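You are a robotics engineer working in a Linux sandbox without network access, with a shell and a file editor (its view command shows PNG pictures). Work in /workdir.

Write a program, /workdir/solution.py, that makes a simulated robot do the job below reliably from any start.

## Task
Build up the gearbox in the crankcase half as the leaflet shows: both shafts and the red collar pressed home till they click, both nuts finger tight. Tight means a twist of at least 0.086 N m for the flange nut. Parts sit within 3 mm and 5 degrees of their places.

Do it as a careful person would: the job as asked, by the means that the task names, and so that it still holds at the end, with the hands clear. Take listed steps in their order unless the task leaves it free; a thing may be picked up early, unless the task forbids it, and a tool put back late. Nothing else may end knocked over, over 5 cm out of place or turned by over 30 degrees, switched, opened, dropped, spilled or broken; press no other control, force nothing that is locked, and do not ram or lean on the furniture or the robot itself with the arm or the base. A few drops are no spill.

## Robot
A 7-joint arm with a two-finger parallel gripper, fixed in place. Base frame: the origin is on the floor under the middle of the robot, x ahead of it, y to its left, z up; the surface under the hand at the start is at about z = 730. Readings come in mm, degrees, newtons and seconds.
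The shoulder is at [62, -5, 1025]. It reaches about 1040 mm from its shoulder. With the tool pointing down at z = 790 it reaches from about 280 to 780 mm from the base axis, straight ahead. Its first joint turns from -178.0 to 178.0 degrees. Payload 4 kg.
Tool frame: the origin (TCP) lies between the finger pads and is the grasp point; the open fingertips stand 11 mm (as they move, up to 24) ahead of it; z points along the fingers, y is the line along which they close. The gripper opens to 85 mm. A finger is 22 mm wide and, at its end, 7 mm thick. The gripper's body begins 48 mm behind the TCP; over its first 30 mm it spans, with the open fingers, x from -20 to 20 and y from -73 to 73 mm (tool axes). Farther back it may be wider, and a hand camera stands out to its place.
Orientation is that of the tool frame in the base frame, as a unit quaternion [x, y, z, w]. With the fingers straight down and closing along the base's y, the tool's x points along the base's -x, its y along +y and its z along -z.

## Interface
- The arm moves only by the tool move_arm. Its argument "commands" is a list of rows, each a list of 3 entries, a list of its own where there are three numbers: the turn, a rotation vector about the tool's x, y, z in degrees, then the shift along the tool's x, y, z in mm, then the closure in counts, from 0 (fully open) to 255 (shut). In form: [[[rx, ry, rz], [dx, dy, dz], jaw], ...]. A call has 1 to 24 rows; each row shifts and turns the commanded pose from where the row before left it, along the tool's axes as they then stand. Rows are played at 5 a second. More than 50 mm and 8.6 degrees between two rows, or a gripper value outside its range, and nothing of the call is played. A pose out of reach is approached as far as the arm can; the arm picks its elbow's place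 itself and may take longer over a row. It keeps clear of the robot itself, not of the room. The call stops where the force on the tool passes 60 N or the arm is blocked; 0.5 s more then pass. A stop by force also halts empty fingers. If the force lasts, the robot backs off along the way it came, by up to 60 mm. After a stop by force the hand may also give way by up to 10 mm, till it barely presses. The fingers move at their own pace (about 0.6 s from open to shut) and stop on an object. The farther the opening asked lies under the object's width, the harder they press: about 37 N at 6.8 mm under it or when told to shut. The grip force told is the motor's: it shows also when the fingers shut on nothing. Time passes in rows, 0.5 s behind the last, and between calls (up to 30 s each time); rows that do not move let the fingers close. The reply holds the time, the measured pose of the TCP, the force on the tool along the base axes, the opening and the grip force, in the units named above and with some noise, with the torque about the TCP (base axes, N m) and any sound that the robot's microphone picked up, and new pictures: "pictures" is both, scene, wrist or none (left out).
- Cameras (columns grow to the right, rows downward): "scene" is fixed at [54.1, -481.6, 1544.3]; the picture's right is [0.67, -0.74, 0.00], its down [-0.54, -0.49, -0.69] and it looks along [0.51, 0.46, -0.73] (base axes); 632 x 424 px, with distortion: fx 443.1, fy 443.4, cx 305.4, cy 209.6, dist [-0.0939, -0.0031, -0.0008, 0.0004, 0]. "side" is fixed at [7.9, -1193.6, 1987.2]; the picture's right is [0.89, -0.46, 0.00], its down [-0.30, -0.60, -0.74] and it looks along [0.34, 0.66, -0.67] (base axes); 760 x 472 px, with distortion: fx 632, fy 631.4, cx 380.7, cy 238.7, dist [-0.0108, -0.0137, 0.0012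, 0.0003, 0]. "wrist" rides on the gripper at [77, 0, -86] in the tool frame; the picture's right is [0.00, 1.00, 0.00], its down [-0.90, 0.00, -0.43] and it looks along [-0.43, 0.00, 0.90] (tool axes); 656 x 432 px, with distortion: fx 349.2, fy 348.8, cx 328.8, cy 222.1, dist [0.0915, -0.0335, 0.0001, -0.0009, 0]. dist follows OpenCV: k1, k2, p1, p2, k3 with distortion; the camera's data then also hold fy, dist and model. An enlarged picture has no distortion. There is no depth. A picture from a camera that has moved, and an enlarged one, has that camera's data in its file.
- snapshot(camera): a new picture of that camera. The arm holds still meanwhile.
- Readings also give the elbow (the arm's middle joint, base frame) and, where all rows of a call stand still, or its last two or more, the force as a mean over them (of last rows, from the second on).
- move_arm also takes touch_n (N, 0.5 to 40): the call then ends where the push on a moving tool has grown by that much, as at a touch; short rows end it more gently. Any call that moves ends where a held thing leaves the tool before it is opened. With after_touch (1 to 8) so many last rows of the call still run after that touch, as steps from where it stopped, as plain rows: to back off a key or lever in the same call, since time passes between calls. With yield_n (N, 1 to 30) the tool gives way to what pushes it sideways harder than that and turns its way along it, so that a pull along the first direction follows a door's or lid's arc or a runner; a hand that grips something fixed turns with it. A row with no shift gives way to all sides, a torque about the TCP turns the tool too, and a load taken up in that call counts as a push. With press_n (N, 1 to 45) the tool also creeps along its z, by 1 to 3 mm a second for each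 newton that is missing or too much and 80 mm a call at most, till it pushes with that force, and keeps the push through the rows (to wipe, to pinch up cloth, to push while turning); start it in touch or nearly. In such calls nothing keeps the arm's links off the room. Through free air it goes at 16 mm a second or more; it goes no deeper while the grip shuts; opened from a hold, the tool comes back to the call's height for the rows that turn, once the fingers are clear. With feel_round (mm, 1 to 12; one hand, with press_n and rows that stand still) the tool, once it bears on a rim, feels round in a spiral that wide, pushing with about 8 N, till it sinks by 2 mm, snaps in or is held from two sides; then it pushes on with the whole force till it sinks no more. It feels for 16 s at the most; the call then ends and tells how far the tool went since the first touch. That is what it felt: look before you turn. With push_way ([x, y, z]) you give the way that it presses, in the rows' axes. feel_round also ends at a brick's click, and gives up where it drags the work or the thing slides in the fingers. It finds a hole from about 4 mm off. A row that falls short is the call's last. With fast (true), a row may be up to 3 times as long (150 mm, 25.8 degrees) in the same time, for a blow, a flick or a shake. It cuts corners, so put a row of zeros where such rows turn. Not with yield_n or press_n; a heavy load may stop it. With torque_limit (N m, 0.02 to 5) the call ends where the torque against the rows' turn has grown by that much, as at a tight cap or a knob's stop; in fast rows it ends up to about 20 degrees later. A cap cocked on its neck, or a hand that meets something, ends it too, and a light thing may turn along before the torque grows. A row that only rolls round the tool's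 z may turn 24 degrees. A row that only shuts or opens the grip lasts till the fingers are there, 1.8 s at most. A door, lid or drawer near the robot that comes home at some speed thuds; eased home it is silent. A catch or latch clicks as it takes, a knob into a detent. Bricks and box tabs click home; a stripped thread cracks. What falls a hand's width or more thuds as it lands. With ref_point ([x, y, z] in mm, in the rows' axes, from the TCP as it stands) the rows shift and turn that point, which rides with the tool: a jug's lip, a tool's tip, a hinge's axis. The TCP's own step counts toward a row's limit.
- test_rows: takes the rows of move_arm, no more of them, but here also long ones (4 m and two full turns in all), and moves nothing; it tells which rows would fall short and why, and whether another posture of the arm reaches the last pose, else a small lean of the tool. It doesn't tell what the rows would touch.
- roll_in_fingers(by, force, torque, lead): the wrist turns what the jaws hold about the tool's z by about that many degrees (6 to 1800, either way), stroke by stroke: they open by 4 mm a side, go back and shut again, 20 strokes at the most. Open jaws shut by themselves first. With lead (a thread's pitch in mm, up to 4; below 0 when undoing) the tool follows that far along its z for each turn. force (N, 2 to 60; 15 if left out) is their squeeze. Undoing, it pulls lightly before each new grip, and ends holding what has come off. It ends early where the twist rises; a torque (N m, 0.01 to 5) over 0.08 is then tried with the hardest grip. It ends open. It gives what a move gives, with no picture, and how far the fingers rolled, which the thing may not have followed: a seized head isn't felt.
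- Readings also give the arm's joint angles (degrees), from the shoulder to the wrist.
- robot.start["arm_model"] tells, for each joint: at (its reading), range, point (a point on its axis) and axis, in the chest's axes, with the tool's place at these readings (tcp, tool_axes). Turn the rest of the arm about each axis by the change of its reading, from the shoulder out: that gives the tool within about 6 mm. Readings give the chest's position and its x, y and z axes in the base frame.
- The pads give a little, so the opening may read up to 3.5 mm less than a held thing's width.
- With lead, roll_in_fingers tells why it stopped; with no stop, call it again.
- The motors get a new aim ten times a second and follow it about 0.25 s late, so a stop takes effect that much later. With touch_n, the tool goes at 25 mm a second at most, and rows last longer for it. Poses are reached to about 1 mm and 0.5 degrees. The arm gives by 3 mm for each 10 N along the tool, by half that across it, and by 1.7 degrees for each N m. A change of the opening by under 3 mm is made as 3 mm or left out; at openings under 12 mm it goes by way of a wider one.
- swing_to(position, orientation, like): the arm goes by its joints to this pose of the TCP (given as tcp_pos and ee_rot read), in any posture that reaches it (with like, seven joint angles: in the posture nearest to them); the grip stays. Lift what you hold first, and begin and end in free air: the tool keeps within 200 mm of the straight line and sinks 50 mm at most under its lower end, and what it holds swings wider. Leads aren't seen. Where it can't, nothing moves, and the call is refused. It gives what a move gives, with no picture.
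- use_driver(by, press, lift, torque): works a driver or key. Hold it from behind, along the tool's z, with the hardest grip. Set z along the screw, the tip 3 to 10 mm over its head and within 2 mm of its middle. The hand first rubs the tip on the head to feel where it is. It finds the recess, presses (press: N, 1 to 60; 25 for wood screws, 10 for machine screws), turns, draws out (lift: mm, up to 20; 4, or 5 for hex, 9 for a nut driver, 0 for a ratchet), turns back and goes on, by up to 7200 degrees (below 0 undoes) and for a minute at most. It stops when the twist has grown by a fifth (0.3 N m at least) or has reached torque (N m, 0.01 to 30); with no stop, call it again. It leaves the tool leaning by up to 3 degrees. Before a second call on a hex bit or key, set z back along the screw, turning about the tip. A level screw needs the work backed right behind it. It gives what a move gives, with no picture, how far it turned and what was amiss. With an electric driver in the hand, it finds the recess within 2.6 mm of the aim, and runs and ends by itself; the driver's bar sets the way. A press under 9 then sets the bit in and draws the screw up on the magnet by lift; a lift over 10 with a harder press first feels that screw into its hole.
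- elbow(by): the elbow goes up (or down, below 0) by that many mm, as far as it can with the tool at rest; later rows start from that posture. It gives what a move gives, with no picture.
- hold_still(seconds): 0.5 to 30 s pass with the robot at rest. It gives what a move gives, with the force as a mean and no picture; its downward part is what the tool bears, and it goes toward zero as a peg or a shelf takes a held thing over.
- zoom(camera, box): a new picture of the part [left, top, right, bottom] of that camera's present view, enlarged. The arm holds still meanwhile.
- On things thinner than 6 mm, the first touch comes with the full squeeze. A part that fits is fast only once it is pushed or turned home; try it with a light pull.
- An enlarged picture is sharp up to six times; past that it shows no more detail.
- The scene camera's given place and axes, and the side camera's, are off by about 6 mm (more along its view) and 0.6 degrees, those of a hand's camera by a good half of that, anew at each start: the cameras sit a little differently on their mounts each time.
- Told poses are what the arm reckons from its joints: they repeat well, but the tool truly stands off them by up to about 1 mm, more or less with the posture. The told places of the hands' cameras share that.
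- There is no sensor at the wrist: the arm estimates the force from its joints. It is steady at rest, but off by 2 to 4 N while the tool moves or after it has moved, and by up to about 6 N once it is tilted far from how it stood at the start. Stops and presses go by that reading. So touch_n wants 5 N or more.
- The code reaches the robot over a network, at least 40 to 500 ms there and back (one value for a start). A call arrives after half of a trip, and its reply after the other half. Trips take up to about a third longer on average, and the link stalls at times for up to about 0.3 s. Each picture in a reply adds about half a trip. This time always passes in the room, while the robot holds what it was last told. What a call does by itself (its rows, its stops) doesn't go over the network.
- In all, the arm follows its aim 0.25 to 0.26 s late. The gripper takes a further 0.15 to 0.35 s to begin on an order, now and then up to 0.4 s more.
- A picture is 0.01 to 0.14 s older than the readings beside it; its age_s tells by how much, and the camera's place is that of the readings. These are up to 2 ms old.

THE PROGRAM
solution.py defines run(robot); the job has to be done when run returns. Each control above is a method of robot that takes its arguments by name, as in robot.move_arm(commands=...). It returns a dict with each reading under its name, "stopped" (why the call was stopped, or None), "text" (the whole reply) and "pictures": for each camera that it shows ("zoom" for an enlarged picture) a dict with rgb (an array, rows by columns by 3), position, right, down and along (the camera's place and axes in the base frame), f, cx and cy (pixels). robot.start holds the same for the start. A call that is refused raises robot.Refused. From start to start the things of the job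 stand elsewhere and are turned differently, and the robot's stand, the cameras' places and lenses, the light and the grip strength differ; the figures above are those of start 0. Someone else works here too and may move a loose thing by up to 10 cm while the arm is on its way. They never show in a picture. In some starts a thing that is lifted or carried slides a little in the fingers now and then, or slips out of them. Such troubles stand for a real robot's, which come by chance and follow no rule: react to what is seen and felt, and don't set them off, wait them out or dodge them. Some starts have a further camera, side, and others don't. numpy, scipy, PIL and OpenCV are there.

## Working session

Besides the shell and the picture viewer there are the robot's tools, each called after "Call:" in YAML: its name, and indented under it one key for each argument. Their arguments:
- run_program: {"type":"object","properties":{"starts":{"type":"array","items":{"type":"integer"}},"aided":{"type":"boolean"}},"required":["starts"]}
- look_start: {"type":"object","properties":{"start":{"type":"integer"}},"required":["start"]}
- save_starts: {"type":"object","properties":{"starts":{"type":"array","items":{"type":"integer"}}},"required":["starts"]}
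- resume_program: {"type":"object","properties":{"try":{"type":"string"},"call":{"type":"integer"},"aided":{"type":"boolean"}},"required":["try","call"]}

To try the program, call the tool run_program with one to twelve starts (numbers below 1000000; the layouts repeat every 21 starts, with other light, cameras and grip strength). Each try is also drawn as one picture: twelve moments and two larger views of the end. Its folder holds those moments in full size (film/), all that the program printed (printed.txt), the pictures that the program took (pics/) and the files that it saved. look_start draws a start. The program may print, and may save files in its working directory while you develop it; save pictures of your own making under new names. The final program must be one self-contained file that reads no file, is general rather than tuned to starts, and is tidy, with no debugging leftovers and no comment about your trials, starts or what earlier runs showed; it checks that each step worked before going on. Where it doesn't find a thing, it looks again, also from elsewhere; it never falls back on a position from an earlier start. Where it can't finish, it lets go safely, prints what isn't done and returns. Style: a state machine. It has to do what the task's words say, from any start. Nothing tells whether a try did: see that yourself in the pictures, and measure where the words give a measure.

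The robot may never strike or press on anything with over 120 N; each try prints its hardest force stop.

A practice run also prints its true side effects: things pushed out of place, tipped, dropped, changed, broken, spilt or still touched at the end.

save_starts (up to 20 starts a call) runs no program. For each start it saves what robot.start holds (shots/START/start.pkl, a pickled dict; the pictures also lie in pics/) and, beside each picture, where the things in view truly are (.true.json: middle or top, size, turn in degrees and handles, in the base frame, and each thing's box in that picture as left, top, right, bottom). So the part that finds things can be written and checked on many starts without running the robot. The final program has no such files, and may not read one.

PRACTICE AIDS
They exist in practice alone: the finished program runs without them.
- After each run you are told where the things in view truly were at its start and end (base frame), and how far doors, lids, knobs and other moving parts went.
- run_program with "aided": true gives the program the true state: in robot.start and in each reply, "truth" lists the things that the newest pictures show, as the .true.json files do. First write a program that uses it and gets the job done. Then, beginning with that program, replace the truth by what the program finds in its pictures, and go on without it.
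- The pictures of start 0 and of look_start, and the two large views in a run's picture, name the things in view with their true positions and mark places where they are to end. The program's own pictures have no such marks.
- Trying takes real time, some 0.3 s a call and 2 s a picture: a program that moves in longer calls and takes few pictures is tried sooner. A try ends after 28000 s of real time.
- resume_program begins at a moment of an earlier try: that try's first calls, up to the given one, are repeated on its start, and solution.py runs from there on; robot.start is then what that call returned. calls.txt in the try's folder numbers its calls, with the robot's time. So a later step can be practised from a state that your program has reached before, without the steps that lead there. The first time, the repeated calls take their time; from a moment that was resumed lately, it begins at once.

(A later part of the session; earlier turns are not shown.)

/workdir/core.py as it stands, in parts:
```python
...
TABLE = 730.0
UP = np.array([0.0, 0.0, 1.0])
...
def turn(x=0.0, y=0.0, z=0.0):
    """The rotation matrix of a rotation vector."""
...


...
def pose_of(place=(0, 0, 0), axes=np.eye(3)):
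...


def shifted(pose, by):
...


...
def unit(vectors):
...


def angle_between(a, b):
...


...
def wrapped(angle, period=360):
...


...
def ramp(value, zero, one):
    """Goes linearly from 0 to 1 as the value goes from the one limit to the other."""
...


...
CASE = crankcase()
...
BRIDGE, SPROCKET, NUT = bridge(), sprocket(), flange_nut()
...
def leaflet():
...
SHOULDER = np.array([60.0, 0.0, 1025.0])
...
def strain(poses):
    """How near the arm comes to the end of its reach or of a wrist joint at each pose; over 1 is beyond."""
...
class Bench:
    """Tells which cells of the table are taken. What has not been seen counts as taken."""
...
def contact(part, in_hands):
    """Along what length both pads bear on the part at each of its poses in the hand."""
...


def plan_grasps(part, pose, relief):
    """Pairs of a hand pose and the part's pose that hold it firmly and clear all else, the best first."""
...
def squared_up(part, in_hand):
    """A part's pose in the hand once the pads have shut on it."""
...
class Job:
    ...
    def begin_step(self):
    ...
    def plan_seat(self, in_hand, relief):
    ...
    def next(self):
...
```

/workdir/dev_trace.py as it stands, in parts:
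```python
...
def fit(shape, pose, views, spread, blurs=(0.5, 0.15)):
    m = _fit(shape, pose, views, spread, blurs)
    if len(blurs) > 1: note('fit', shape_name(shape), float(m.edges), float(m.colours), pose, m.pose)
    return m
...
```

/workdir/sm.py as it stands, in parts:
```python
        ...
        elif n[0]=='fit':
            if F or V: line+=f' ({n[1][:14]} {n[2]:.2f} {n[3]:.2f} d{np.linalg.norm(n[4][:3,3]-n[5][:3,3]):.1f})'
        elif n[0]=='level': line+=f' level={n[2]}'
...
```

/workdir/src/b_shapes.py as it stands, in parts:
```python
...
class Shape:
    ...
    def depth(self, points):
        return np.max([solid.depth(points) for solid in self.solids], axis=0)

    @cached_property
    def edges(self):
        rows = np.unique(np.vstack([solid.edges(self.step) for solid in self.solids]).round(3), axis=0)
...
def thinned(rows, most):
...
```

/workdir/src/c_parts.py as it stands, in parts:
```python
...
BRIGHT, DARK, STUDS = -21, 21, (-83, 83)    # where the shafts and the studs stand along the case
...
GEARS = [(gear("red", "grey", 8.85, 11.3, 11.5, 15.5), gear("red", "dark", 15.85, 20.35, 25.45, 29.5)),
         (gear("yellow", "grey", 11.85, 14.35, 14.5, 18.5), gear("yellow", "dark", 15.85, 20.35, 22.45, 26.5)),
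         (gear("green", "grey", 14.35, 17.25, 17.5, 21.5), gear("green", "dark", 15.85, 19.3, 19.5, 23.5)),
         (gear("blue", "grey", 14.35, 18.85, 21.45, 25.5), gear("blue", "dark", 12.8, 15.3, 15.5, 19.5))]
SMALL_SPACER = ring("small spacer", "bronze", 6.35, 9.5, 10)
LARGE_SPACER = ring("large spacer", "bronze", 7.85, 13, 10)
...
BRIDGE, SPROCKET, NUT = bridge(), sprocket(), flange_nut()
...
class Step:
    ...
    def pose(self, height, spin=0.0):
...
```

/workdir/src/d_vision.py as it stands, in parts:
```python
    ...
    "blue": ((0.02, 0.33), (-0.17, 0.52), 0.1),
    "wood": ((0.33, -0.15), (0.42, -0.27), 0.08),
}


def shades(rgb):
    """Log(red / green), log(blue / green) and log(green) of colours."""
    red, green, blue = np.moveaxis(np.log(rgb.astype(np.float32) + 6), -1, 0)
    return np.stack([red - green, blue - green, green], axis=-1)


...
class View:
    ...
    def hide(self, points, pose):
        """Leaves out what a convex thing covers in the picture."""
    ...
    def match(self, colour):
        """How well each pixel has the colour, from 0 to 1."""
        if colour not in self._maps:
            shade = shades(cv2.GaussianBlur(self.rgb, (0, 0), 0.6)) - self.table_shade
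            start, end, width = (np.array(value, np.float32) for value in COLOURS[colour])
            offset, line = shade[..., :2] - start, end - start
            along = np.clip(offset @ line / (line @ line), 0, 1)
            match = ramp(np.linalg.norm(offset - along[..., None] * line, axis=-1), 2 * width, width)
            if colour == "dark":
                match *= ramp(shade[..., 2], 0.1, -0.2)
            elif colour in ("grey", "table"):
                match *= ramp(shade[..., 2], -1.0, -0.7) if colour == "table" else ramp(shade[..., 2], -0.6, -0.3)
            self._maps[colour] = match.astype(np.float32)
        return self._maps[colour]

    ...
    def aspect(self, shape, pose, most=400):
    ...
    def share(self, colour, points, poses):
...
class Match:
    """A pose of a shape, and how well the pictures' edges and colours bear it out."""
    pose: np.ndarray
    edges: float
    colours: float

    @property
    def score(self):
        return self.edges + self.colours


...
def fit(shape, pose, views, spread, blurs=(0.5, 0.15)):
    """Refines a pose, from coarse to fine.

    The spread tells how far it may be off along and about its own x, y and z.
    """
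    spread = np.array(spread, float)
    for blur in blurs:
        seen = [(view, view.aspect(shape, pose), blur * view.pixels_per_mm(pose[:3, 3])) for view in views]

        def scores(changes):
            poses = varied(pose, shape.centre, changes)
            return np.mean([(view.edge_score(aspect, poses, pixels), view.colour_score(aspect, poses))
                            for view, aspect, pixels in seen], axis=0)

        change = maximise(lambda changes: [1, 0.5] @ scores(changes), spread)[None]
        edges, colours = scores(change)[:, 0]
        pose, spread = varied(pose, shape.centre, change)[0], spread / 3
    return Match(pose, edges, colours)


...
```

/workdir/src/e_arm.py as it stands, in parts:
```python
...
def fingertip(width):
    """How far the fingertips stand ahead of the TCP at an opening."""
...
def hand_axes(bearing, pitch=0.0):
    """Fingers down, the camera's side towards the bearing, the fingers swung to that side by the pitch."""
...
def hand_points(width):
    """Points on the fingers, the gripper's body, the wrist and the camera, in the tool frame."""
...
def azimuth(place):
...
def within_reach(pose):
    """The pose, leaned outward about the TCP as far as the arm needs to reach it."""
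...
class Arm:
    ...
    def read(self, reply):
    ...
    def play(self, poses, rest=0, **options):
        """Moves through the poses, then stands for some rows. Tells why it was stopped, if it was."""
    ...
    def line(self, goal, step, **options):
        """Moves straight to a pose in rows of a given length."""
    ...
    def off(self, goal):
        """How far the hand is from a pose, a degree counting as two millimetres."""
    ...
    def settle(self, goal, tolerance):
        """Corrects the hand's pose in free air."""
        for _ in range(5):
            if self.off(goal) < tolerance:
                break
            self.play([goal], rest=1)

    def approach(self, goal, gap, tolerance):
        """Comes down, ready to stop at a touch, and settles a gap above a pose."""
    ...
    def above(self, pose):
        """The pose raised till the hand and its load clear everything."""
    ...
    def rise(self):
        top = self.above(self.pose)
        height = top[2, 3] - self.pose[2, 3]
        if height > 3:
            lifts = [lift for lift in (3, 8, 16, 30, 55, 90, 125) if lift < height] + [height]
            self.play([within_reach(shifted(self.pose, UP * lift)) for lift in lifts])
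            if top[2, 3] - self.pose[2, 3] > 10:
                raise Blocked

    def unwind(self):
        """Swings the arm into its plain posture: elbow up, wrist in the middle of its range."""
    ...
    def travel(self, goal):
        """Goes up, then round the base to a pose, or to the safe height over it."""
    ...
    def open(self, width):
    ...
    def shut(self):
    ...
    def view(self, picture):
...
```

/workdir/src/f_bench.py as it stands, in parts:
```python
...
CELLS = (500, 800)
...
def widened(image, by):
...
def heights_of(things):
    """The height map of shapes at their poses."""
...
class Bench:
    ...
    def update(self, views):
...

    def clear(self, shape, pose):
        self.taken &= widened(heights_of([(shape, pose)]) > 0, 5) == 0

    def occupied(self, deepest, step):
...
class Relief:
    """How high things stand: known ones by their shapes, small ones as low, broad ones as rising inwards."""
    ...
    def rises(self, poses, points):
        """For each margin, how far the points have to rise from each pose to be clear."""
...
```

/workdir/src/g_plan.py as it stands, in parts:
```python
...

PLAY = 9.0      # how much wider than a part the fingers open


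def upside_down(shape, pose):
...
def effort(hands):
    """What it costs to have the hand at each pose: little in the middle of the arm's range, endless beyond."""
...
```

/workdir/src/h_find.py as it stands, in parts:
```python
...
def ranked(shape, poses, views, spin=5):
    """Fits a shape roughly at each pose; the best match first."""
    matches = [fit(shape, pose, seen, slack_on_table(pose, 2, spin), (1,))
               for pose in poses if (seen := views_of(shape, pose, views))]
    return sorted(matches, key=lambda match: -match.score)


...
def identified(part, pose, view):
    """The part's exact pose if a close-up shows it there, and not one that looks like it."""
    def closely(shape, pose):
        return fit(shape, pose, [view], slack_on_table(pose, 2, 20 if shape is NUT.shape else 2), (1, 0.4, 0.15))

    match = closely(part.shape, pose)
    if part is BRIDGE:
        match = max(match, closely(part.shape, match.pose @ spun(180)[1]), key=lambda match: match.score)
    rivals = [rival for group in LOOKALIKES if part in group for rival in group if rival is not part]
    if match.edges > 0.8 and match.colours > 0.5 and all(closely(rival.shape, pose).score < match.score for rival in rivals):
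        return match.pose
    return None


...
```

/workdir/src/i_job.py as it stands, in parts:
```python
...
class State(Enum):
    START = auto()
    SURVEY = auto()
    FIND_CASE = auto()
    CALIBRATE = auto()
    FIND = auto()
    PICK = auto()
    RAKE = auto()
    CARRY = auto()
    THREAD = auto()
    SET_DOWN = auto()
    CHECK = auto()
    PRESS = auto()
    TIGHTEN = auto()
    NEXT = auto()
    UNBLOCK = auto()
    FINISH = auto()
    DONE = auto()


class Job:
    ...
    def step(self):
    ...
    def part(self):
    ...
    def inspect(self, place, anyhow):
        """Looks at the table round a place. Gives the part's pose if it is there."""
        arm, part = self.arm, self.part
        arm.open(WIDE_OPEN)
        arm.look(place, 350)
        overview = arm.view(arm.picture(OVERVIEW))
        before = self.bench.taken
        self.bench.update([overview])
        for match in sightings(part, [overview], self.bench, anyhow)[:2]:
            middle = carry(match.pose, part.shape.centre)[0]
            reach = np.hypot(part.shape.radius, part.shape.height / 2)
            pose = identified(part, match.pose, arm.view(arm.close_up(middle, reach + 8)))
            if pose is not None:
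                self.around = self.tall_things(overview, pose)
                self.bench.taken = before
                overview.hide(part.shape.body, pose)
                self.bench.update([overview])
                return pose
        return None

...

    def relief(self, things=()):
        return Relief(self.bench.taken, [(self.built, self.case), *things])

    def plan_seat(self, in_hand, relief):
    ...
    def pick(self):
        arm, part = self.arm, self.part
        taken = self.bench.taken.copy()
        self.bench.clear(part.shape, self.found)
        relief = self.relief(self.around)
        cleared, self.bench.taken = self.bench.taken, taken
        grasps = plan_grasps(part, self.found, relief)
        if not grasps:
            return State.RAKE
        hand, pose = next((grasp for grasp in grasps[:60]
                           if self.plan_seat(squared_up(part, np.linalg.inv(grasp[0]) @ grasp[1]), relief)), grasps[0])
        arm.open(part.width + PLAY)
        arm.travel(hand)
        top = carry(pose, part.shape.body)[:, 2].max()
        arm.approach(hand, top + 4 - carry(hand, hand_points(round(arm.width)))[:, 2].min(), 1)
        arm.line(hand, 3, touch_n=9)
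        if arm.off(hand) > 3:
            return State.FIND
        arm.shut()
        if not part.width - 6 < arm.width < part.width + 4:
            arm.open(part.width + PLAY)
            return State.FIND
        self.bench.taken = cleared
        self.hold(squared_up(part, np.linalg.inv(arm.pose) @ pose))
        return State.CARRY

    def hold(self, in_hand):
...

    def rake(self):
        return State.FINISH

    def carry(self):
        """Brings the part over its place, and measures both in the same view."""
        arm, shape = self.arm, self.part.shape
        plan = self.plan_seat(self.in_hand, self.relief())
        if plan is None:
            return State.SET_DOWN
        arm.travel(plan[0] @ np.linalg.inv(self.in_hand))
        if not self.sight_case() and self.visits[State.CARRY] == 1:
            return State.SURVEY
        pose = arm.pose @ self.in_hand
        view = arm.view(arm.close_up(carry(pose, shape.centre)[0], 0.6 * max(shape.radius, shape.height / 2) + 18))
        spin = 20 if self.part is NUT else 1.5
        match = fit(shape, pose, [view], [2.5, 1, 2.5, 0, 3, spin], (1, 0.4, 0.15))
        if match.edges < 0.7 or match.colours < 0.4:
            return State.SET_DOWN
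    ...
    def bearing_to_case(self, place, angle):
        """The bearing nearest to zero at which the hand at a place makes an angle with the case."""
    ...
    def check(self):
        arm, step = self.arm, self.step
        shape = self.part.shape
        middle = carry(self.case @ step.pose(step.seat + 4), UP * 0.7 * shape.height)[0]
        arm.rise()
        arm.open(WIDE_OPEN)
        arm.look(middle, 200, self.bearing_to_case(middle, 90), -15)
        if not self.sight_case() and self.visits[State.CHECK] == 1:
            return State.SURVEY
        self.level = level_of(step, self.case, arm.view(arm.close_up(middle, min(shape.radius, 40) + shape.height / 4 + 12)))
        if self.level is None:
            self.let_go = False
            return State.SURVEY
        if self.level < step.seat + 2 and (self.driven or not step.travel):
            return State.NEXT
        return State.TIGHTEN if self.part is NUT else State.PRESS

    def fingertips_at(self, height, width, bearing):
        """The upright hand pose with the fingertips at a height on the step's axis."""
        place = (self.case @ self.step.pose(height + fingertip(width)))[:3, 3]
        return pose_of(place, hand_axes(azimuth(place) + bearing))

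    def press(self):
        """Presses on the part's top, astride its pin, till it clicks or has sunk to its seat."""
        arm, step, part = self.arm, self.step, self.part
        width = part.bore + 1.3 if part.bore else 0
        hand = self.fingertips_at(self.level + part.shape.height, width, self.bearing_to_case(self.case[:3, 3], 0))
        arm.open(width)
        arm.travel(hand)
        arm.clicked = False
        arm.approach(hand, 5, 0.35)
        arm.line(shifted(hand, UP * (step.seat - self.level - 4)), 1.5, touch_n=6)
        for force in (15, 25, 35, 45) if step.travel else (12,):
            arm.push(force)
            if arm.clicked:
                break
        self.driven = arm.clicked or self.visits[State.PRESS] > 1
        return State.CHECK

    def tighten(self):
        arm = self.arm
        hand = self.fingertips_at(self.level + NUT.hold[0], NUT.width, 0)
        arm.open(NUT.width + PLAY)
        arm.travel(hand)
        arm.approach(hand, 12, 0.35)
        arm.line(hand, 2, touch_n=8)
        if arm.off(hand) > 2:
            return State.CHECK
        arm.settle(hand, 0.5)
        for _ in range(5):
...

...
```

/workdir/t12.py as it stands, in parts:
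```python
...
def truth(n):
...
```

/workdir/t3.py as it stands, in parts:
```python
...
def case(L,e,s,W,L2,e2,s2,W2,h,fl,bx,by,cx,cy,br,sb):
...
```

View /workdir/my/a.png

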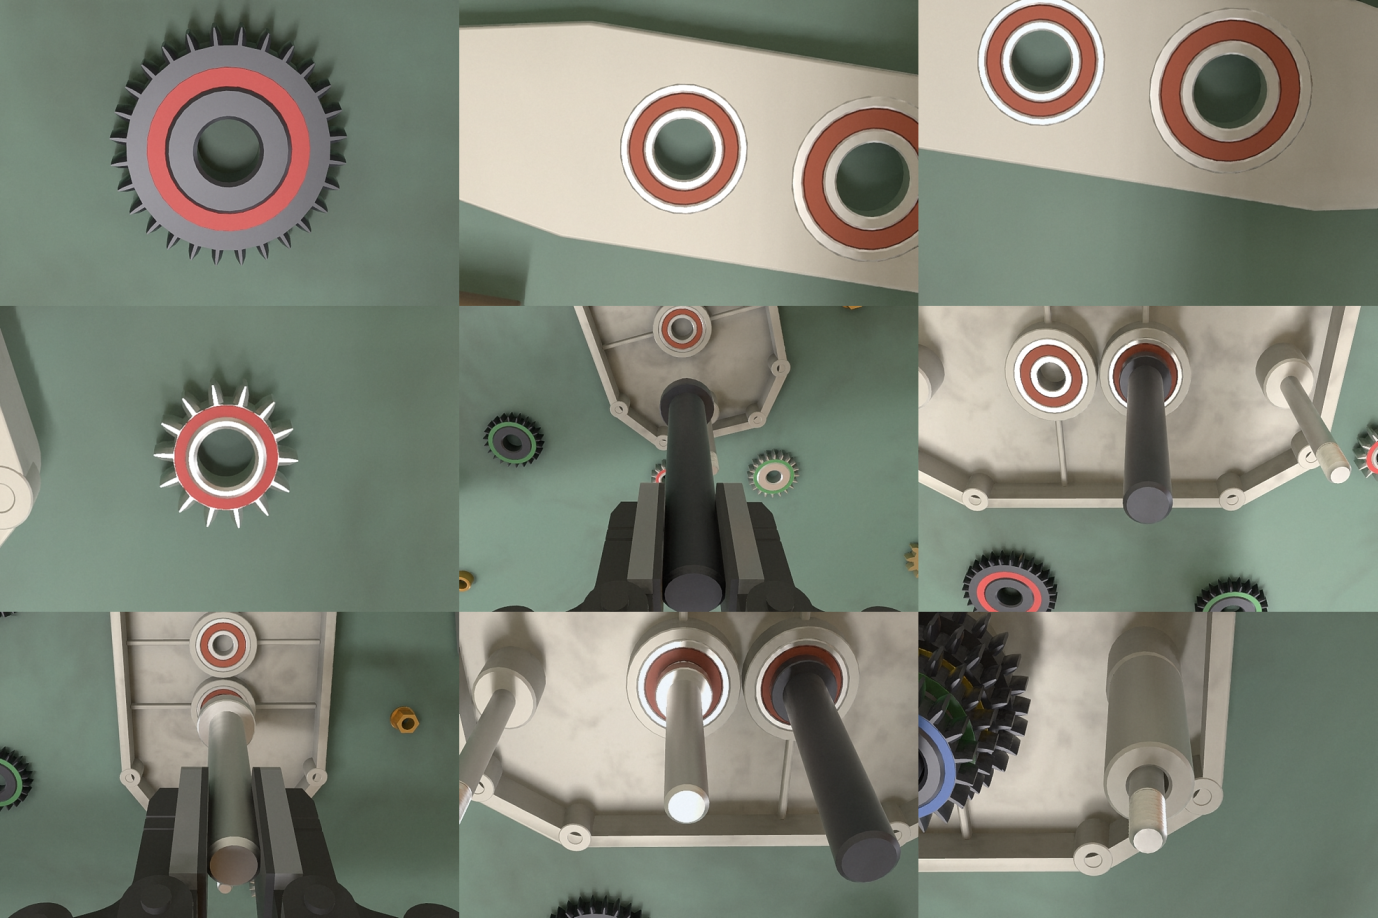

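```bash
cd /workdir && python3 - <<'EOF'
def sub(p,a,b,n=1):
    s=open(p).read(); assert s.count(a)>=1,(p,a); open(p,'w').write(s.replace(a,b) if n==0 else s.replace(a,b,n))
p='src/d_vision.py'
sub(p,'''            if colour == "dark":
                match *= ramp(shade[..., 2], 0.1, -0.2)
            elif colour in ("grey", "table"):
                match *= ramp(shade[..., 2], -1.0, -0.7) if colour == "table" else ramp(shade[..., 2], -0.6, -0.3)
''','''            if colour in BRIGHTNESS:
                match *= ramp(shade[..., 2], *BRIGHTNESS[colour])
            if colour in SHINY:
                match = np.maximum(match, 0.85 * ramp(shade[..., 2], *GLARE))
''')
sub(p,'''    "wood": ((0.33, -0.15), (0.42, -0.27), 0.08),
}
''','''    "wood": ((0.33, -0.15), (0.42, -0.27), 0.08),
}
# Log(green) against the table's, from where a colour is ruled out to where it is allowed.
BRIGHTNESS = {"table": (-1.0, -0.7), "grey": (-0.6, -0.3), "dark": (0.25, -0.05)}
SHINY, GLARE = ("grey", "bronze", "brass"), (0.4, 0.55)
''')
sub(p,'''    """A pose of a shape, and how well the pictures' edges and colours bear it out."""
    pose: np.ndarray
    edges: float
    colours: float

    @property
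    def score(self):
        return self.edges + self.colours
''','''    """A pose of a shape, and how well the pictures' edges, its colours and free table round it bear it out."""
    pose: np.ndarray
    edges: float
    colours: float
    free: float

    @property
    def score(self):
        return self.edges + self.colours + self.free
''')
sub(p,'''    return Match(pose, edges, colours)
''','''    free = np.mean([view.share("table", aspect.surround, pose[None]) for view, aspect, _ in seen])
    return Match(pose, edges, colours, free)
''')
sub('src/b_shapes.py',"for solid in self.solids], axis=0)\n\n    @cached_property\n    def edges","for solid in (*self.solids, *self.teeth)], axis=0)\n\n    @cached_property\n    def edges")
p='src/h_find.py'
sub(p,'''    return sorted(matches, key=lambda match: -match.score)
''','''    matches.sort(key=lambda match: -match.score)
    return [match for index, match in enumerate(matches)
            if all(np.linalg.norm(match.pose[:3, 3] - better.pose[:3, 3]) > 4 for better in matches[:index])]
''')
sub(p,'''    if match.edges > 0.8 and match.colours > 0.5 and all(closely(rival.shape, pose).score < match.score for rival in rivals):
        return match.pose
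    return None
''','''    if match.edges < 0.8 or match.colours < 0.5 or (match.free < 0.55 and part not in SHAFTS):
        return None
    return match.pose if all(closely(rival.shape, pose).score < match.score for rival in rivals) else None
''')
p='src/e_arm.py'
sub(p,'''        top = self.above(self.pose)
        height = top[2, 3] - self.pose[2, 3]
        if height > 3:
            lifts = [lift for lift in (3, 8, 16, 30, 55, 90, 125) if lift < height] + [height]
            self.play([within_reach(shifted(self.pose, UP * lift)) for lift in lifts])
            if top[2, 3] - self.pose[2, 3] > 10:
                raise Blocked
''','''        top = self.above(self.pose)
        for _ in range(4):
            height = top[2, 3] - self.pose[2, 3]
            if height < 4:
                return
            lifts = [lift for lift in (3, 8, 16, 30, 55, 90, 125) if lift < height] + [height]
            self.play([within_reach(shifted(top, UP * (lift - height))) for lift in lifts])
        raise Blocked
''')
sub(p,'''        for _ in range(5):
            if self.off(goal) < tolerance:
                break
''','''        for _ in range(4):
            if self.off(goal) < tolerance:
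                break
''')
p='src/i_job.py'
sub(p,', 0.35)',', 0.6)',0)
sub(p,'arm.settle(hand, 0.5)','arm.settle(hand, 0.6)')
sub(p,"    PRESS = auto()\n","    MESH = auto()\n    PRESS = auto()\n")
sub(p,'''        if self.level < step.seat + 2 and (self.driven or not step.travel):
            return State.NEXT
''','''        if self.level < step.seat + 3 and (self.driven or not step.travel):
            return State.NEXT
        if self.part in MATES:
            return State.MESH
''')
sub(p,'''    def fingertips_at(self, height, width, bearing):
        """The upright hand pose with the fingertips at a height on the step's axis."""
        place = (self.case @ self.step.pose(height + fingertip(width)))[:3, 3]
        return pose_of(place, hand_axes(azimuth(place) + bearing))
''','''    def fingertips_at(self, x, height, width):
        """The upright hand pose with the fingertips at a height in the case, closing across it."""
        place = (self.case @ [x, 0, height + fingertip(width), 1])[:3]
        return pose_of(place, hand_axes(azimuth(place) + self.bearing_to_case(place, 0)))

    def mesh(self):
        """Rocks the bright gear of the pair, so that the dark one's teeth drop between its own."""
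        arm, mate = self.arm, MATES[self.part]
        hand = self.fingertips_at(BRIGHT, self.step.seat + 4, mate.width)
        arm.open(mate.width + PLAY)
        arm.travel(hand)
        arm.approach(hand, 20, 0.6)
        arm.line(hand, 2, touch_n=8)
        if arm.off(hand) < 2:
            arm.shut()
            arm.play([hand @ pose_of(axes=turn(z=13 * swing)) for swing in np.sin(np.linspace(0, 4 * np.pi, 24))])
            arm.open(mate.width + PLAY)
        return State.CHECK
''')
sub(p,"hand = self.fingertips_at(self.level + part.shape.height, width, self.bearing_to_case(self.case[:3, 3], 0))","hand = self.fingertips_at(step.x, self.level + part.shape.height, width)")
sub(p,'''        hand = self.fingertips_at(self.level + NUT.hold[0], NUT.width, 0)
''','''        place = self.fingertips_at(self.step.x, self.level + NUT.hold[0], NUT.width)[:3, 3]
        hand = pose_of(place, hand_axes(azimuth(place)))
''')
sub(p,'''    def rake(self):
        return State.FINISH
''','''    def rake(self):
        """Draws a part that is too far out to be taken towards the base, with the open fingers behind it."""
        arm, shape = self.arm, self.part.shape
        stroke = plan_rake(shape, self.found, self.relief(self.around, without=True), self.relief(self.around))
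        if stroke is None:
            return State.SURVEY
        start, end = stroke
        arm.open(RAKE_WIDTH)
        arm.travel(start)
        arm.approach(start, 20, 1)
        arm.line(start, 3, touch_n=8)
        if arm.off(start) < 3:
            arm.line(end, 4, touch_n=14)
            self.hint = self.found[:3, 3] + (arm.pose - start)[:3, 3] * [1, 1, 0]
            arm.line(shifted(arm.pose, 8 * unit((start - end)[:3, 3])), 4)
        return State.FIND
''')
sub(p,'''    def relief(self, things=()):
        return Relief(self.bench.taken, [(self.built, self.case), *things])
''','''    def relief(self, things=(), without=False):
        """How high things stand on the table, with or without the part that was found."""
        taken = self.bench.without(self.part.shape, self.found) if without else self.bench.taken
        return Relief(taken, [(self.built, self.case), *things])
''')
sub(p,'''        taken = self.bench.taken.copy()
        self.bench.clear(part.shape, self.found)
        relief = self.relief(self.around)
        cleared, self.bench.taken = self.bench.taken, taken
''','''        relief = self.relief(self.around, without=True)
''')
sub(p,"        self.bench.taken = cleared\n","        self.bench.taken = self.bench.without(part.shape, self.found)\n")
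sub(p,'''                self.bench.taken = before
                overview.hide(part.shape.body, pose)
                self.bench.update([overview])
''','''                self.bench.taken = before
                overview.hide(part.shape.body, pose)
                self.bench.update([overview])
''')
sub('src/f_bench.py','''    def clear(self, shape, pose):
        self.taken &= widened(heights_of([(shape, pose)]) > 0, 5) == 0
''','''    def without(self, shape, pose):
        return self.taken & (widened(heights_of([(shape, pose)]) > 0, 5) == 0)
''')
sub('src/c_parts.py',"SMALL_SPACER = ring","MATES = {dark: bright for bright, dark in GEARS}\nSMALL_SPACER = ring")
p='src/g_plan.py'
sub(p,"PLAY = 9.0      # how much wider than a part the fingers open\n","PLAY = 9.0      # how much wider than a part the fingers open\nRAKE_WIDTH = 60\n")
open(p,'a').write('''

def plan_rake(shape, pose, others):
    """The start and end of a stroke that draws a part inwards over the freest table, or None."""
    middle, points = carry(pose, shape.centre)[0], hand_points(RAKE_WIDTH)
    body = thinned(shape.body, 1500)
    own = Relief(np.zeros(CELLS, bool), [(shape, pose)])
    strokes = []
    for angle, pitch in product(range(-45, 46, 15), range(10, 60, 5)):
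        bearing = azimuth(middle) + angle
        outward = turn(z=bearing)[:, 0]
        hand = pose_of(middle, hand_axes(bearing, pitch))
        hand[2, 3] += TABLE + 2.5 - carry(hand, points)[:, 2].min()
        behind = np.array([shifted(hand, outward * way) for way in range(0, 150, 3)])
        start = behind[np.argmin(own.rises(behind, points)[6])]
        for length in (40, 60, 80):
            ways = np.linspace(0, length, 9)
            hands = np.array([shifted(start, -outward * way) for way in ways])
            swept = np.array([shifted(pose, 3 * UP - outward * way) for way in ways[:-1]])
            cost = (effort(hands).max() + others.rises(hands, points)[2].max() + others.rises(swept, body)[2].max() / 4
                    + abs(angle) / 60 + pitch / 60 - length / 40)
            strokes.append((cost, start, hands[-1]))
    cost, start, end = min(strokes, key=lambda stroke: stroke[0])
    return (start, end) if cost < 12 else None
''')
sub('src/i_job.py',"plan_rake(shape, self.found, self.relief(self.around, without=True), self.relief(self.around))","plan_rake(shape, self.found, self.relief(self.around, without=True))")
sub('dev_trace.py',"float(m.colours), pose, m.pose)","float(m.colours), pose, m.pose, float(m.free))")
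sub('sm.py',"{n[3]:.2f} d","{n[3]:.2f} {n[6] if len(n)>6 else 0:.1f} d")
EOF
python3 mk.py dev_trace.py dev_log.py; cat t12.py | head -30; python3 t14.py 014_start0 | sed 's/np.float32//g'; python3 t15.py
```

```text
from rl import *
import core
def survey011(n):
    fs=sorted(glob.glob(f'runs/011_start{n}/pics/*_zoom.json')); P=[]
    for f in fs:
        p=json.load(open(f))
        if p['f']>500: p['rgb']=np.ascontiguousarray(cv2.imread(f[:-4]+'png')[...,::-1]); P.append(p)
    V=[plain(p) for p in P]; sh=table_shade_in(V)
    for v in V: v.table_shade=sh
    return V
def truth(n):
    T={}
    for f in glob.glob(f'shots/{n}/pics/*.true.json'):
        j=json.load(open(f)); j=j if isinstance(j,list) else j['things']
        for t in j: T[(t['name'],round(t['centre'][0]),round(t['centre'][1]))]=t
    return list(T.values())
if __name__=='__main__':
  ims=[]
  for n in map(int,sys.argv[1:]):
    V=survey011(n); B=Bench(); t=time.time(); B.update(V); T=truth(n)
    pl=B.occupied(75,4); pl=pl[np.linalg.norm(pl-[600,0,TABLE],axis=1)<330]
    M=ranked(CASE,search(CASE,spun(10),pl,V,3),V); print(n,'case',len(pl),[(m.pose[:2,3].round(),round(heading(m.pose[:3,0])),round(m.edges,2),round(m.colours,2)) for m in M[:2]],round(time.time()-t,1))
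    line=''
    for part in dict.fromkeys(s.part for s in leaflet()):
        t=time.time(); S=sightings(part,V,B,False)
        tr=[u['centre'][:2] for u in T if u['name'].split()[0]==part.name.split()[0] and u['name'].split()[-2:][0]==part.name.split()[-2] or u['name'].endswith(part.name) or (part.name.endswith('spacer') and u['name'].startswith(part.name.split()[0]))]
        line+=f"{part.name.replace(' ringed','')[:11]} "+' '.join(('*' if any(np.linalg.norm(m.pose[:2,3]-c)<7 for c in tr) else '')+f'{m.score:.1f}' for m in S[:3])+f' ({time.time()-t:.1f}s); '
    print(line)
    R=Relief(B.taken,[(CASE,M[0].pose)]); ims.append(cv2.applyColorMap(np.clip((R.levels[2]-TABLE-1.5)*4,0,255).astype(np.uint8),cv2.COLORMAP_TURBO)[::-1,::-1,::-1][60:440,60:740])
  mont(ims,2,'relief')
end 30 move_arm
[[ 1.   -0.    0.   -3.64]
 [ 0.    1.    0.   -3.55]
 [-0.   -0.    1.    5.67]
 [ 0.    0.    0.    1.  ]] [-0.9   0.43  0.  ] [[ -0.     1.     0.   619.48]
 [ -1.    -0.    -0.     0.74]
 [ -0.     0.     1.   730.  ]
 [  0.     0.     0.     1.  ]]
small spacer 0.4s [([345.0, -210.0], (1.17), (0.72)), ([507.0, 340.0], (0.81), (0.81)), ([743.0, -37.0], (0.76), (0.84)), ([625.0, 351.0], (1.07), (0.97))]
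large spacer 0.2s [([625.0, 352.0], (1.29), (1.0)), ([505.0, 343.0], (0.57), (0.32)), ([294.0, -433.0], (0.52), (0.94)), ([742.0, -34.0], (0.54), (0.31))]
flange nut 0.2s [([743.0, -36.0], (1.03), (1.0)), ([506.0, 342.0], (1.04), (0.99)), ([344.0, -212.0], (1.27), (0.62)), ([727.0, 434.0], (0.73), (0.85))]
red collar 0.4s [([805.0, 346.0], (1.28), (0.94)), ([574.0, -147.0], (0.82), (0.86)), ([473.0, 56.0], (0.67), (0.39))]
oil seal 0.3s [([372.0, -106.0], (1.32), (0.98)), ([474.0, 64.0], (1.09), (0.96)), ([541.0, -351.0], (0.76), (0.44)), ([473.0, 49.0], (0.57), (0.68))]
front sprocket 0.3s [([795.0, -301.0], (0.93), (0.99)), ([579.0, 262.0], (0.77), (0.39)), ([791.0, -313.0], (0.35), (0.75)), ([824.0, -296.0], (0.39), (0.43))]
bearing bridge 2.0s [([785.0, 104.0], (1.52), (0.99)), ([597.0, -29.0], (0.48), (0.52)), ([786.0, 62.0], (0.61), (0.72)), ([639.0, -6.0], (0.5), (0.52))]
distance tube 0.2s [([538.0, -350.0], (1.36), (0.99)), ([562.0, 206.0], (1.25), (1.0)), ([602.0, 433.0], (0.82), (0.99)), ([778.0, 188.0], (0.71), (0.72))]
end 30 move_arm
1.1232759 0.8368172
1.1311224 0.8690611
```

```bash
cd /workdir && cat > t16.py <<'EOF'
from t12 import *
class J(Job):
    def __init__(s): s.bench=Bench(); s.bench.taken[:]=False; s.steps=leaflet(); s.built=CASE; s.begin_step()
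def upto(j,part):
    while j.part is not part: j.next()
def desc(h): return f'tilt {angle_between(h[:3,2],-UP):.0f} strain {strain(h[None])[0]:.2f} z {h[2,3]:.0f}'
if __name__=='__main__':
  for n in range(20):
    T={t['name']:t for t in truth(n)}
    if 'bearing bridge' not in T: print(n,'?'); continue
    b,c=T['bearing bridge'],T['crankcase half']; k=[x for x in b if 'turn' in x or 'yaw' in x][0]
    j=J(); upto(j,BRIDGE); j.case=pose_of([*c['centre'][:2],TABLE],turn(z=c[k])); j.found=pose_of([*b['centre'][:2],TABLE],turn(z=b[k]))
    out=f"{n} r={np.linalg.norm((j.found[:3,3]-SHOULDER)[:2]):.0f} skew {wrapped(b[k]-azimuth(j.found[:3,3])-90,180):.0f} case {c[k]:.0f}:"
    for it in range(4):
        R=j.relief([],True); G=plan_grasps(BRIDGE,j.found,R)
        if G:
            ok=[(i,g,p) for i,g in enumerate(G[:60]) if (p:=j.plan_seat(ih:=squared_up(BRIDGE,np.linalg.inv(g[0])@g[1]),R))]
            if ok:
                i,g,p=ok[0]; ih=squared_up(BRIDGE,np.linalg.inv(g[0])@g[1]); out+=f' grasp#{i}/{len(G)} {desc(g[0])} roll {np.degrees(np.arcsin(g[0][2,1])):.1f} contact {contact(BRIDGE,ih[None])[0]:.1f} | seat {desc(p[0]@np.linalg.inv(ih))} rise {p[1]:.1f}'
            else: out+=f' {len(G)} grasps, no seat'
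            break
        t=time.time(); s=plan_rake(BRIDGE.shape,j.found,R)
        if s is None: out+=' no rake'; break
        d=(s[1]-s[0])[:3,3]; out+=f' rake {d[:2].round()} {desc(s[0])} ({time.time()-t:.1f}s);'; j.found=shifted(j.found,d*(1-10/np.linalg.norm(d)))
    print(out)
EOF
python3 t16.py
```

```text
0 r=733 skew -7 case -90: grasp#0/60 tilt 3 strain 0.97 z 754 roll -2.5 contact 6.7 | seat tilt 0 strain 0.60 z 845 rise 0.0
1 r=882 skew -20 case -69: rake [-80.   2.] tilt 55 strain 0.88 z 752 (0.3s); rake [-80.  -2.] tilt 40 strain 0.66 z 754 (0.3s); grasp#0/96 tilt 28 strain 0.89 z 755 roll 0.0 contact 6.5 | seat tilt 28 strain 0.84 z 846 rise 0.0
2 r=674 skew 7 case -91: grasp#0/158 tilt 7 strain 0.59 z 754 roll 0.0 contact 7.3 | seat tilt 7 strain 0.66 z 845 rise 0.0
3 r=718 skew -14 case -90: grasp#0/216 tilt 14 strain 0.81 z 755 roll 0.0 contact 7.2 | seat tilt 14 strain 0.71 z 846 rise 0.0
4 r=686 skew 6 case -89: grasp#0/345 tilt 0 strain 0.64 z 753 roll 0.0 contact 8.1 | seat tilt 0 strain 0.58 z 844 rise 0.0
5 r=737 skew 33 case -89: grasp#0/173 tilt 14 strain 0.78 z 755 roll 0.0 contact 7.2 | seat tilt 14 strain 0.69 z 846 rise 0.0
6 r=692 skew 11 case -91: grasp#0/315 tilt 0 strain 0.70 z 753 roll 0.0 contact 8.1 | seat tilt 0 strain 0.61 z 844 rise 0.0
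7 r=762 skew 9 case -180: rake [-80.   7.] tilt 20 strain 0.78 z 754 (0.3s); grasp#1/318 tilt 0 strain 0.70 z 753 roll 0.0 contact 8.1 | seat tilt 0 strain 0.14 z 844 rise 0.0
8 r=736 skew 11 case -90: grasp#0/66 tilt 14 strain 0.90 z 756 roll -2.5 contact 5.7 | seat tilt 14 strain 0.76 z 847 rise 0.0
9 r=698 skew 13 case -84: grasp#0/285 tilt 0 strain 0.76 z 753 roll 0.0 contact 8.1 | seat tilt 0 strain 0.46 z 844 rise 0.0
10 r=750 skew 7 case -91: grasp#0/6 tilt 5 strain 1.00 z 756 roll -5.0 contact 5.2 | seat tilt 0 strain 0.61 z 847 rise 0.0
11 r=682 skew -4 case -88: grasp#0/358 tilt 0 strain 0.60 z 753 roll 0.0 contact 8.1 | seat tilt 0 strain 0.59 z 844 rise 0.0
12 r=731 skew -15 case -180: grasp#0/156 tilt 14 strain 0.93 z 755 roll 0.0 contact 7.2 | seat tilt 14 strain 0.75 z 846 rise 0.0
13 r=723 skew 18 case -97: grasp#0/192 tilt 14 strain 0.82 z 755 roll 0.0 contact 7.2 | seat tilt 14 strain 0.73 z 846 rise 0.0
14 r=696 skew -5 case -92: grasp#0/321 tilt 0 strain 0.74 z 753 roll 0.0 contact 8.1 | seat tilt 0 strain 0.65 z 844 rise 0.0
15 r=682 skew -4 case -85: grasp#0/375 tilt 0 strain 0.60 z 753 roll 0.0 contact 8.1 | seat tilt 0 strain 0.62 z 844 rise 0.0
16 r=706 skew -3 case -88: grasp#0/273 tilt 0 strain 0.84 z 753 roll 0.0 contact 8.1 | seat tilt 0 strain 0.56 z 844 rise 0.0
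17 r=744 skew 23 case -86: grasp#0/147 tilt 21 strain 0.85 z 755 roll 0.0 contact 6.9 | seat tilt 21 strain 0.71 z 846 rise 0.0
18 r=687 skew 2 case -94: grasp#0/364 tilt 0 strain 0.65 z 753 roll 0.0 contact 8.1 | seat tilt 0 strain 0.58 z 844 rise 0.0
19 r=715 skew 19 case -176: grasp#4/222 tilt 10 strain 0.78 z 754 roll 0.0 contact 7.3 | seat tilt 10 strain 0.06 z 845 rise 0.0
```

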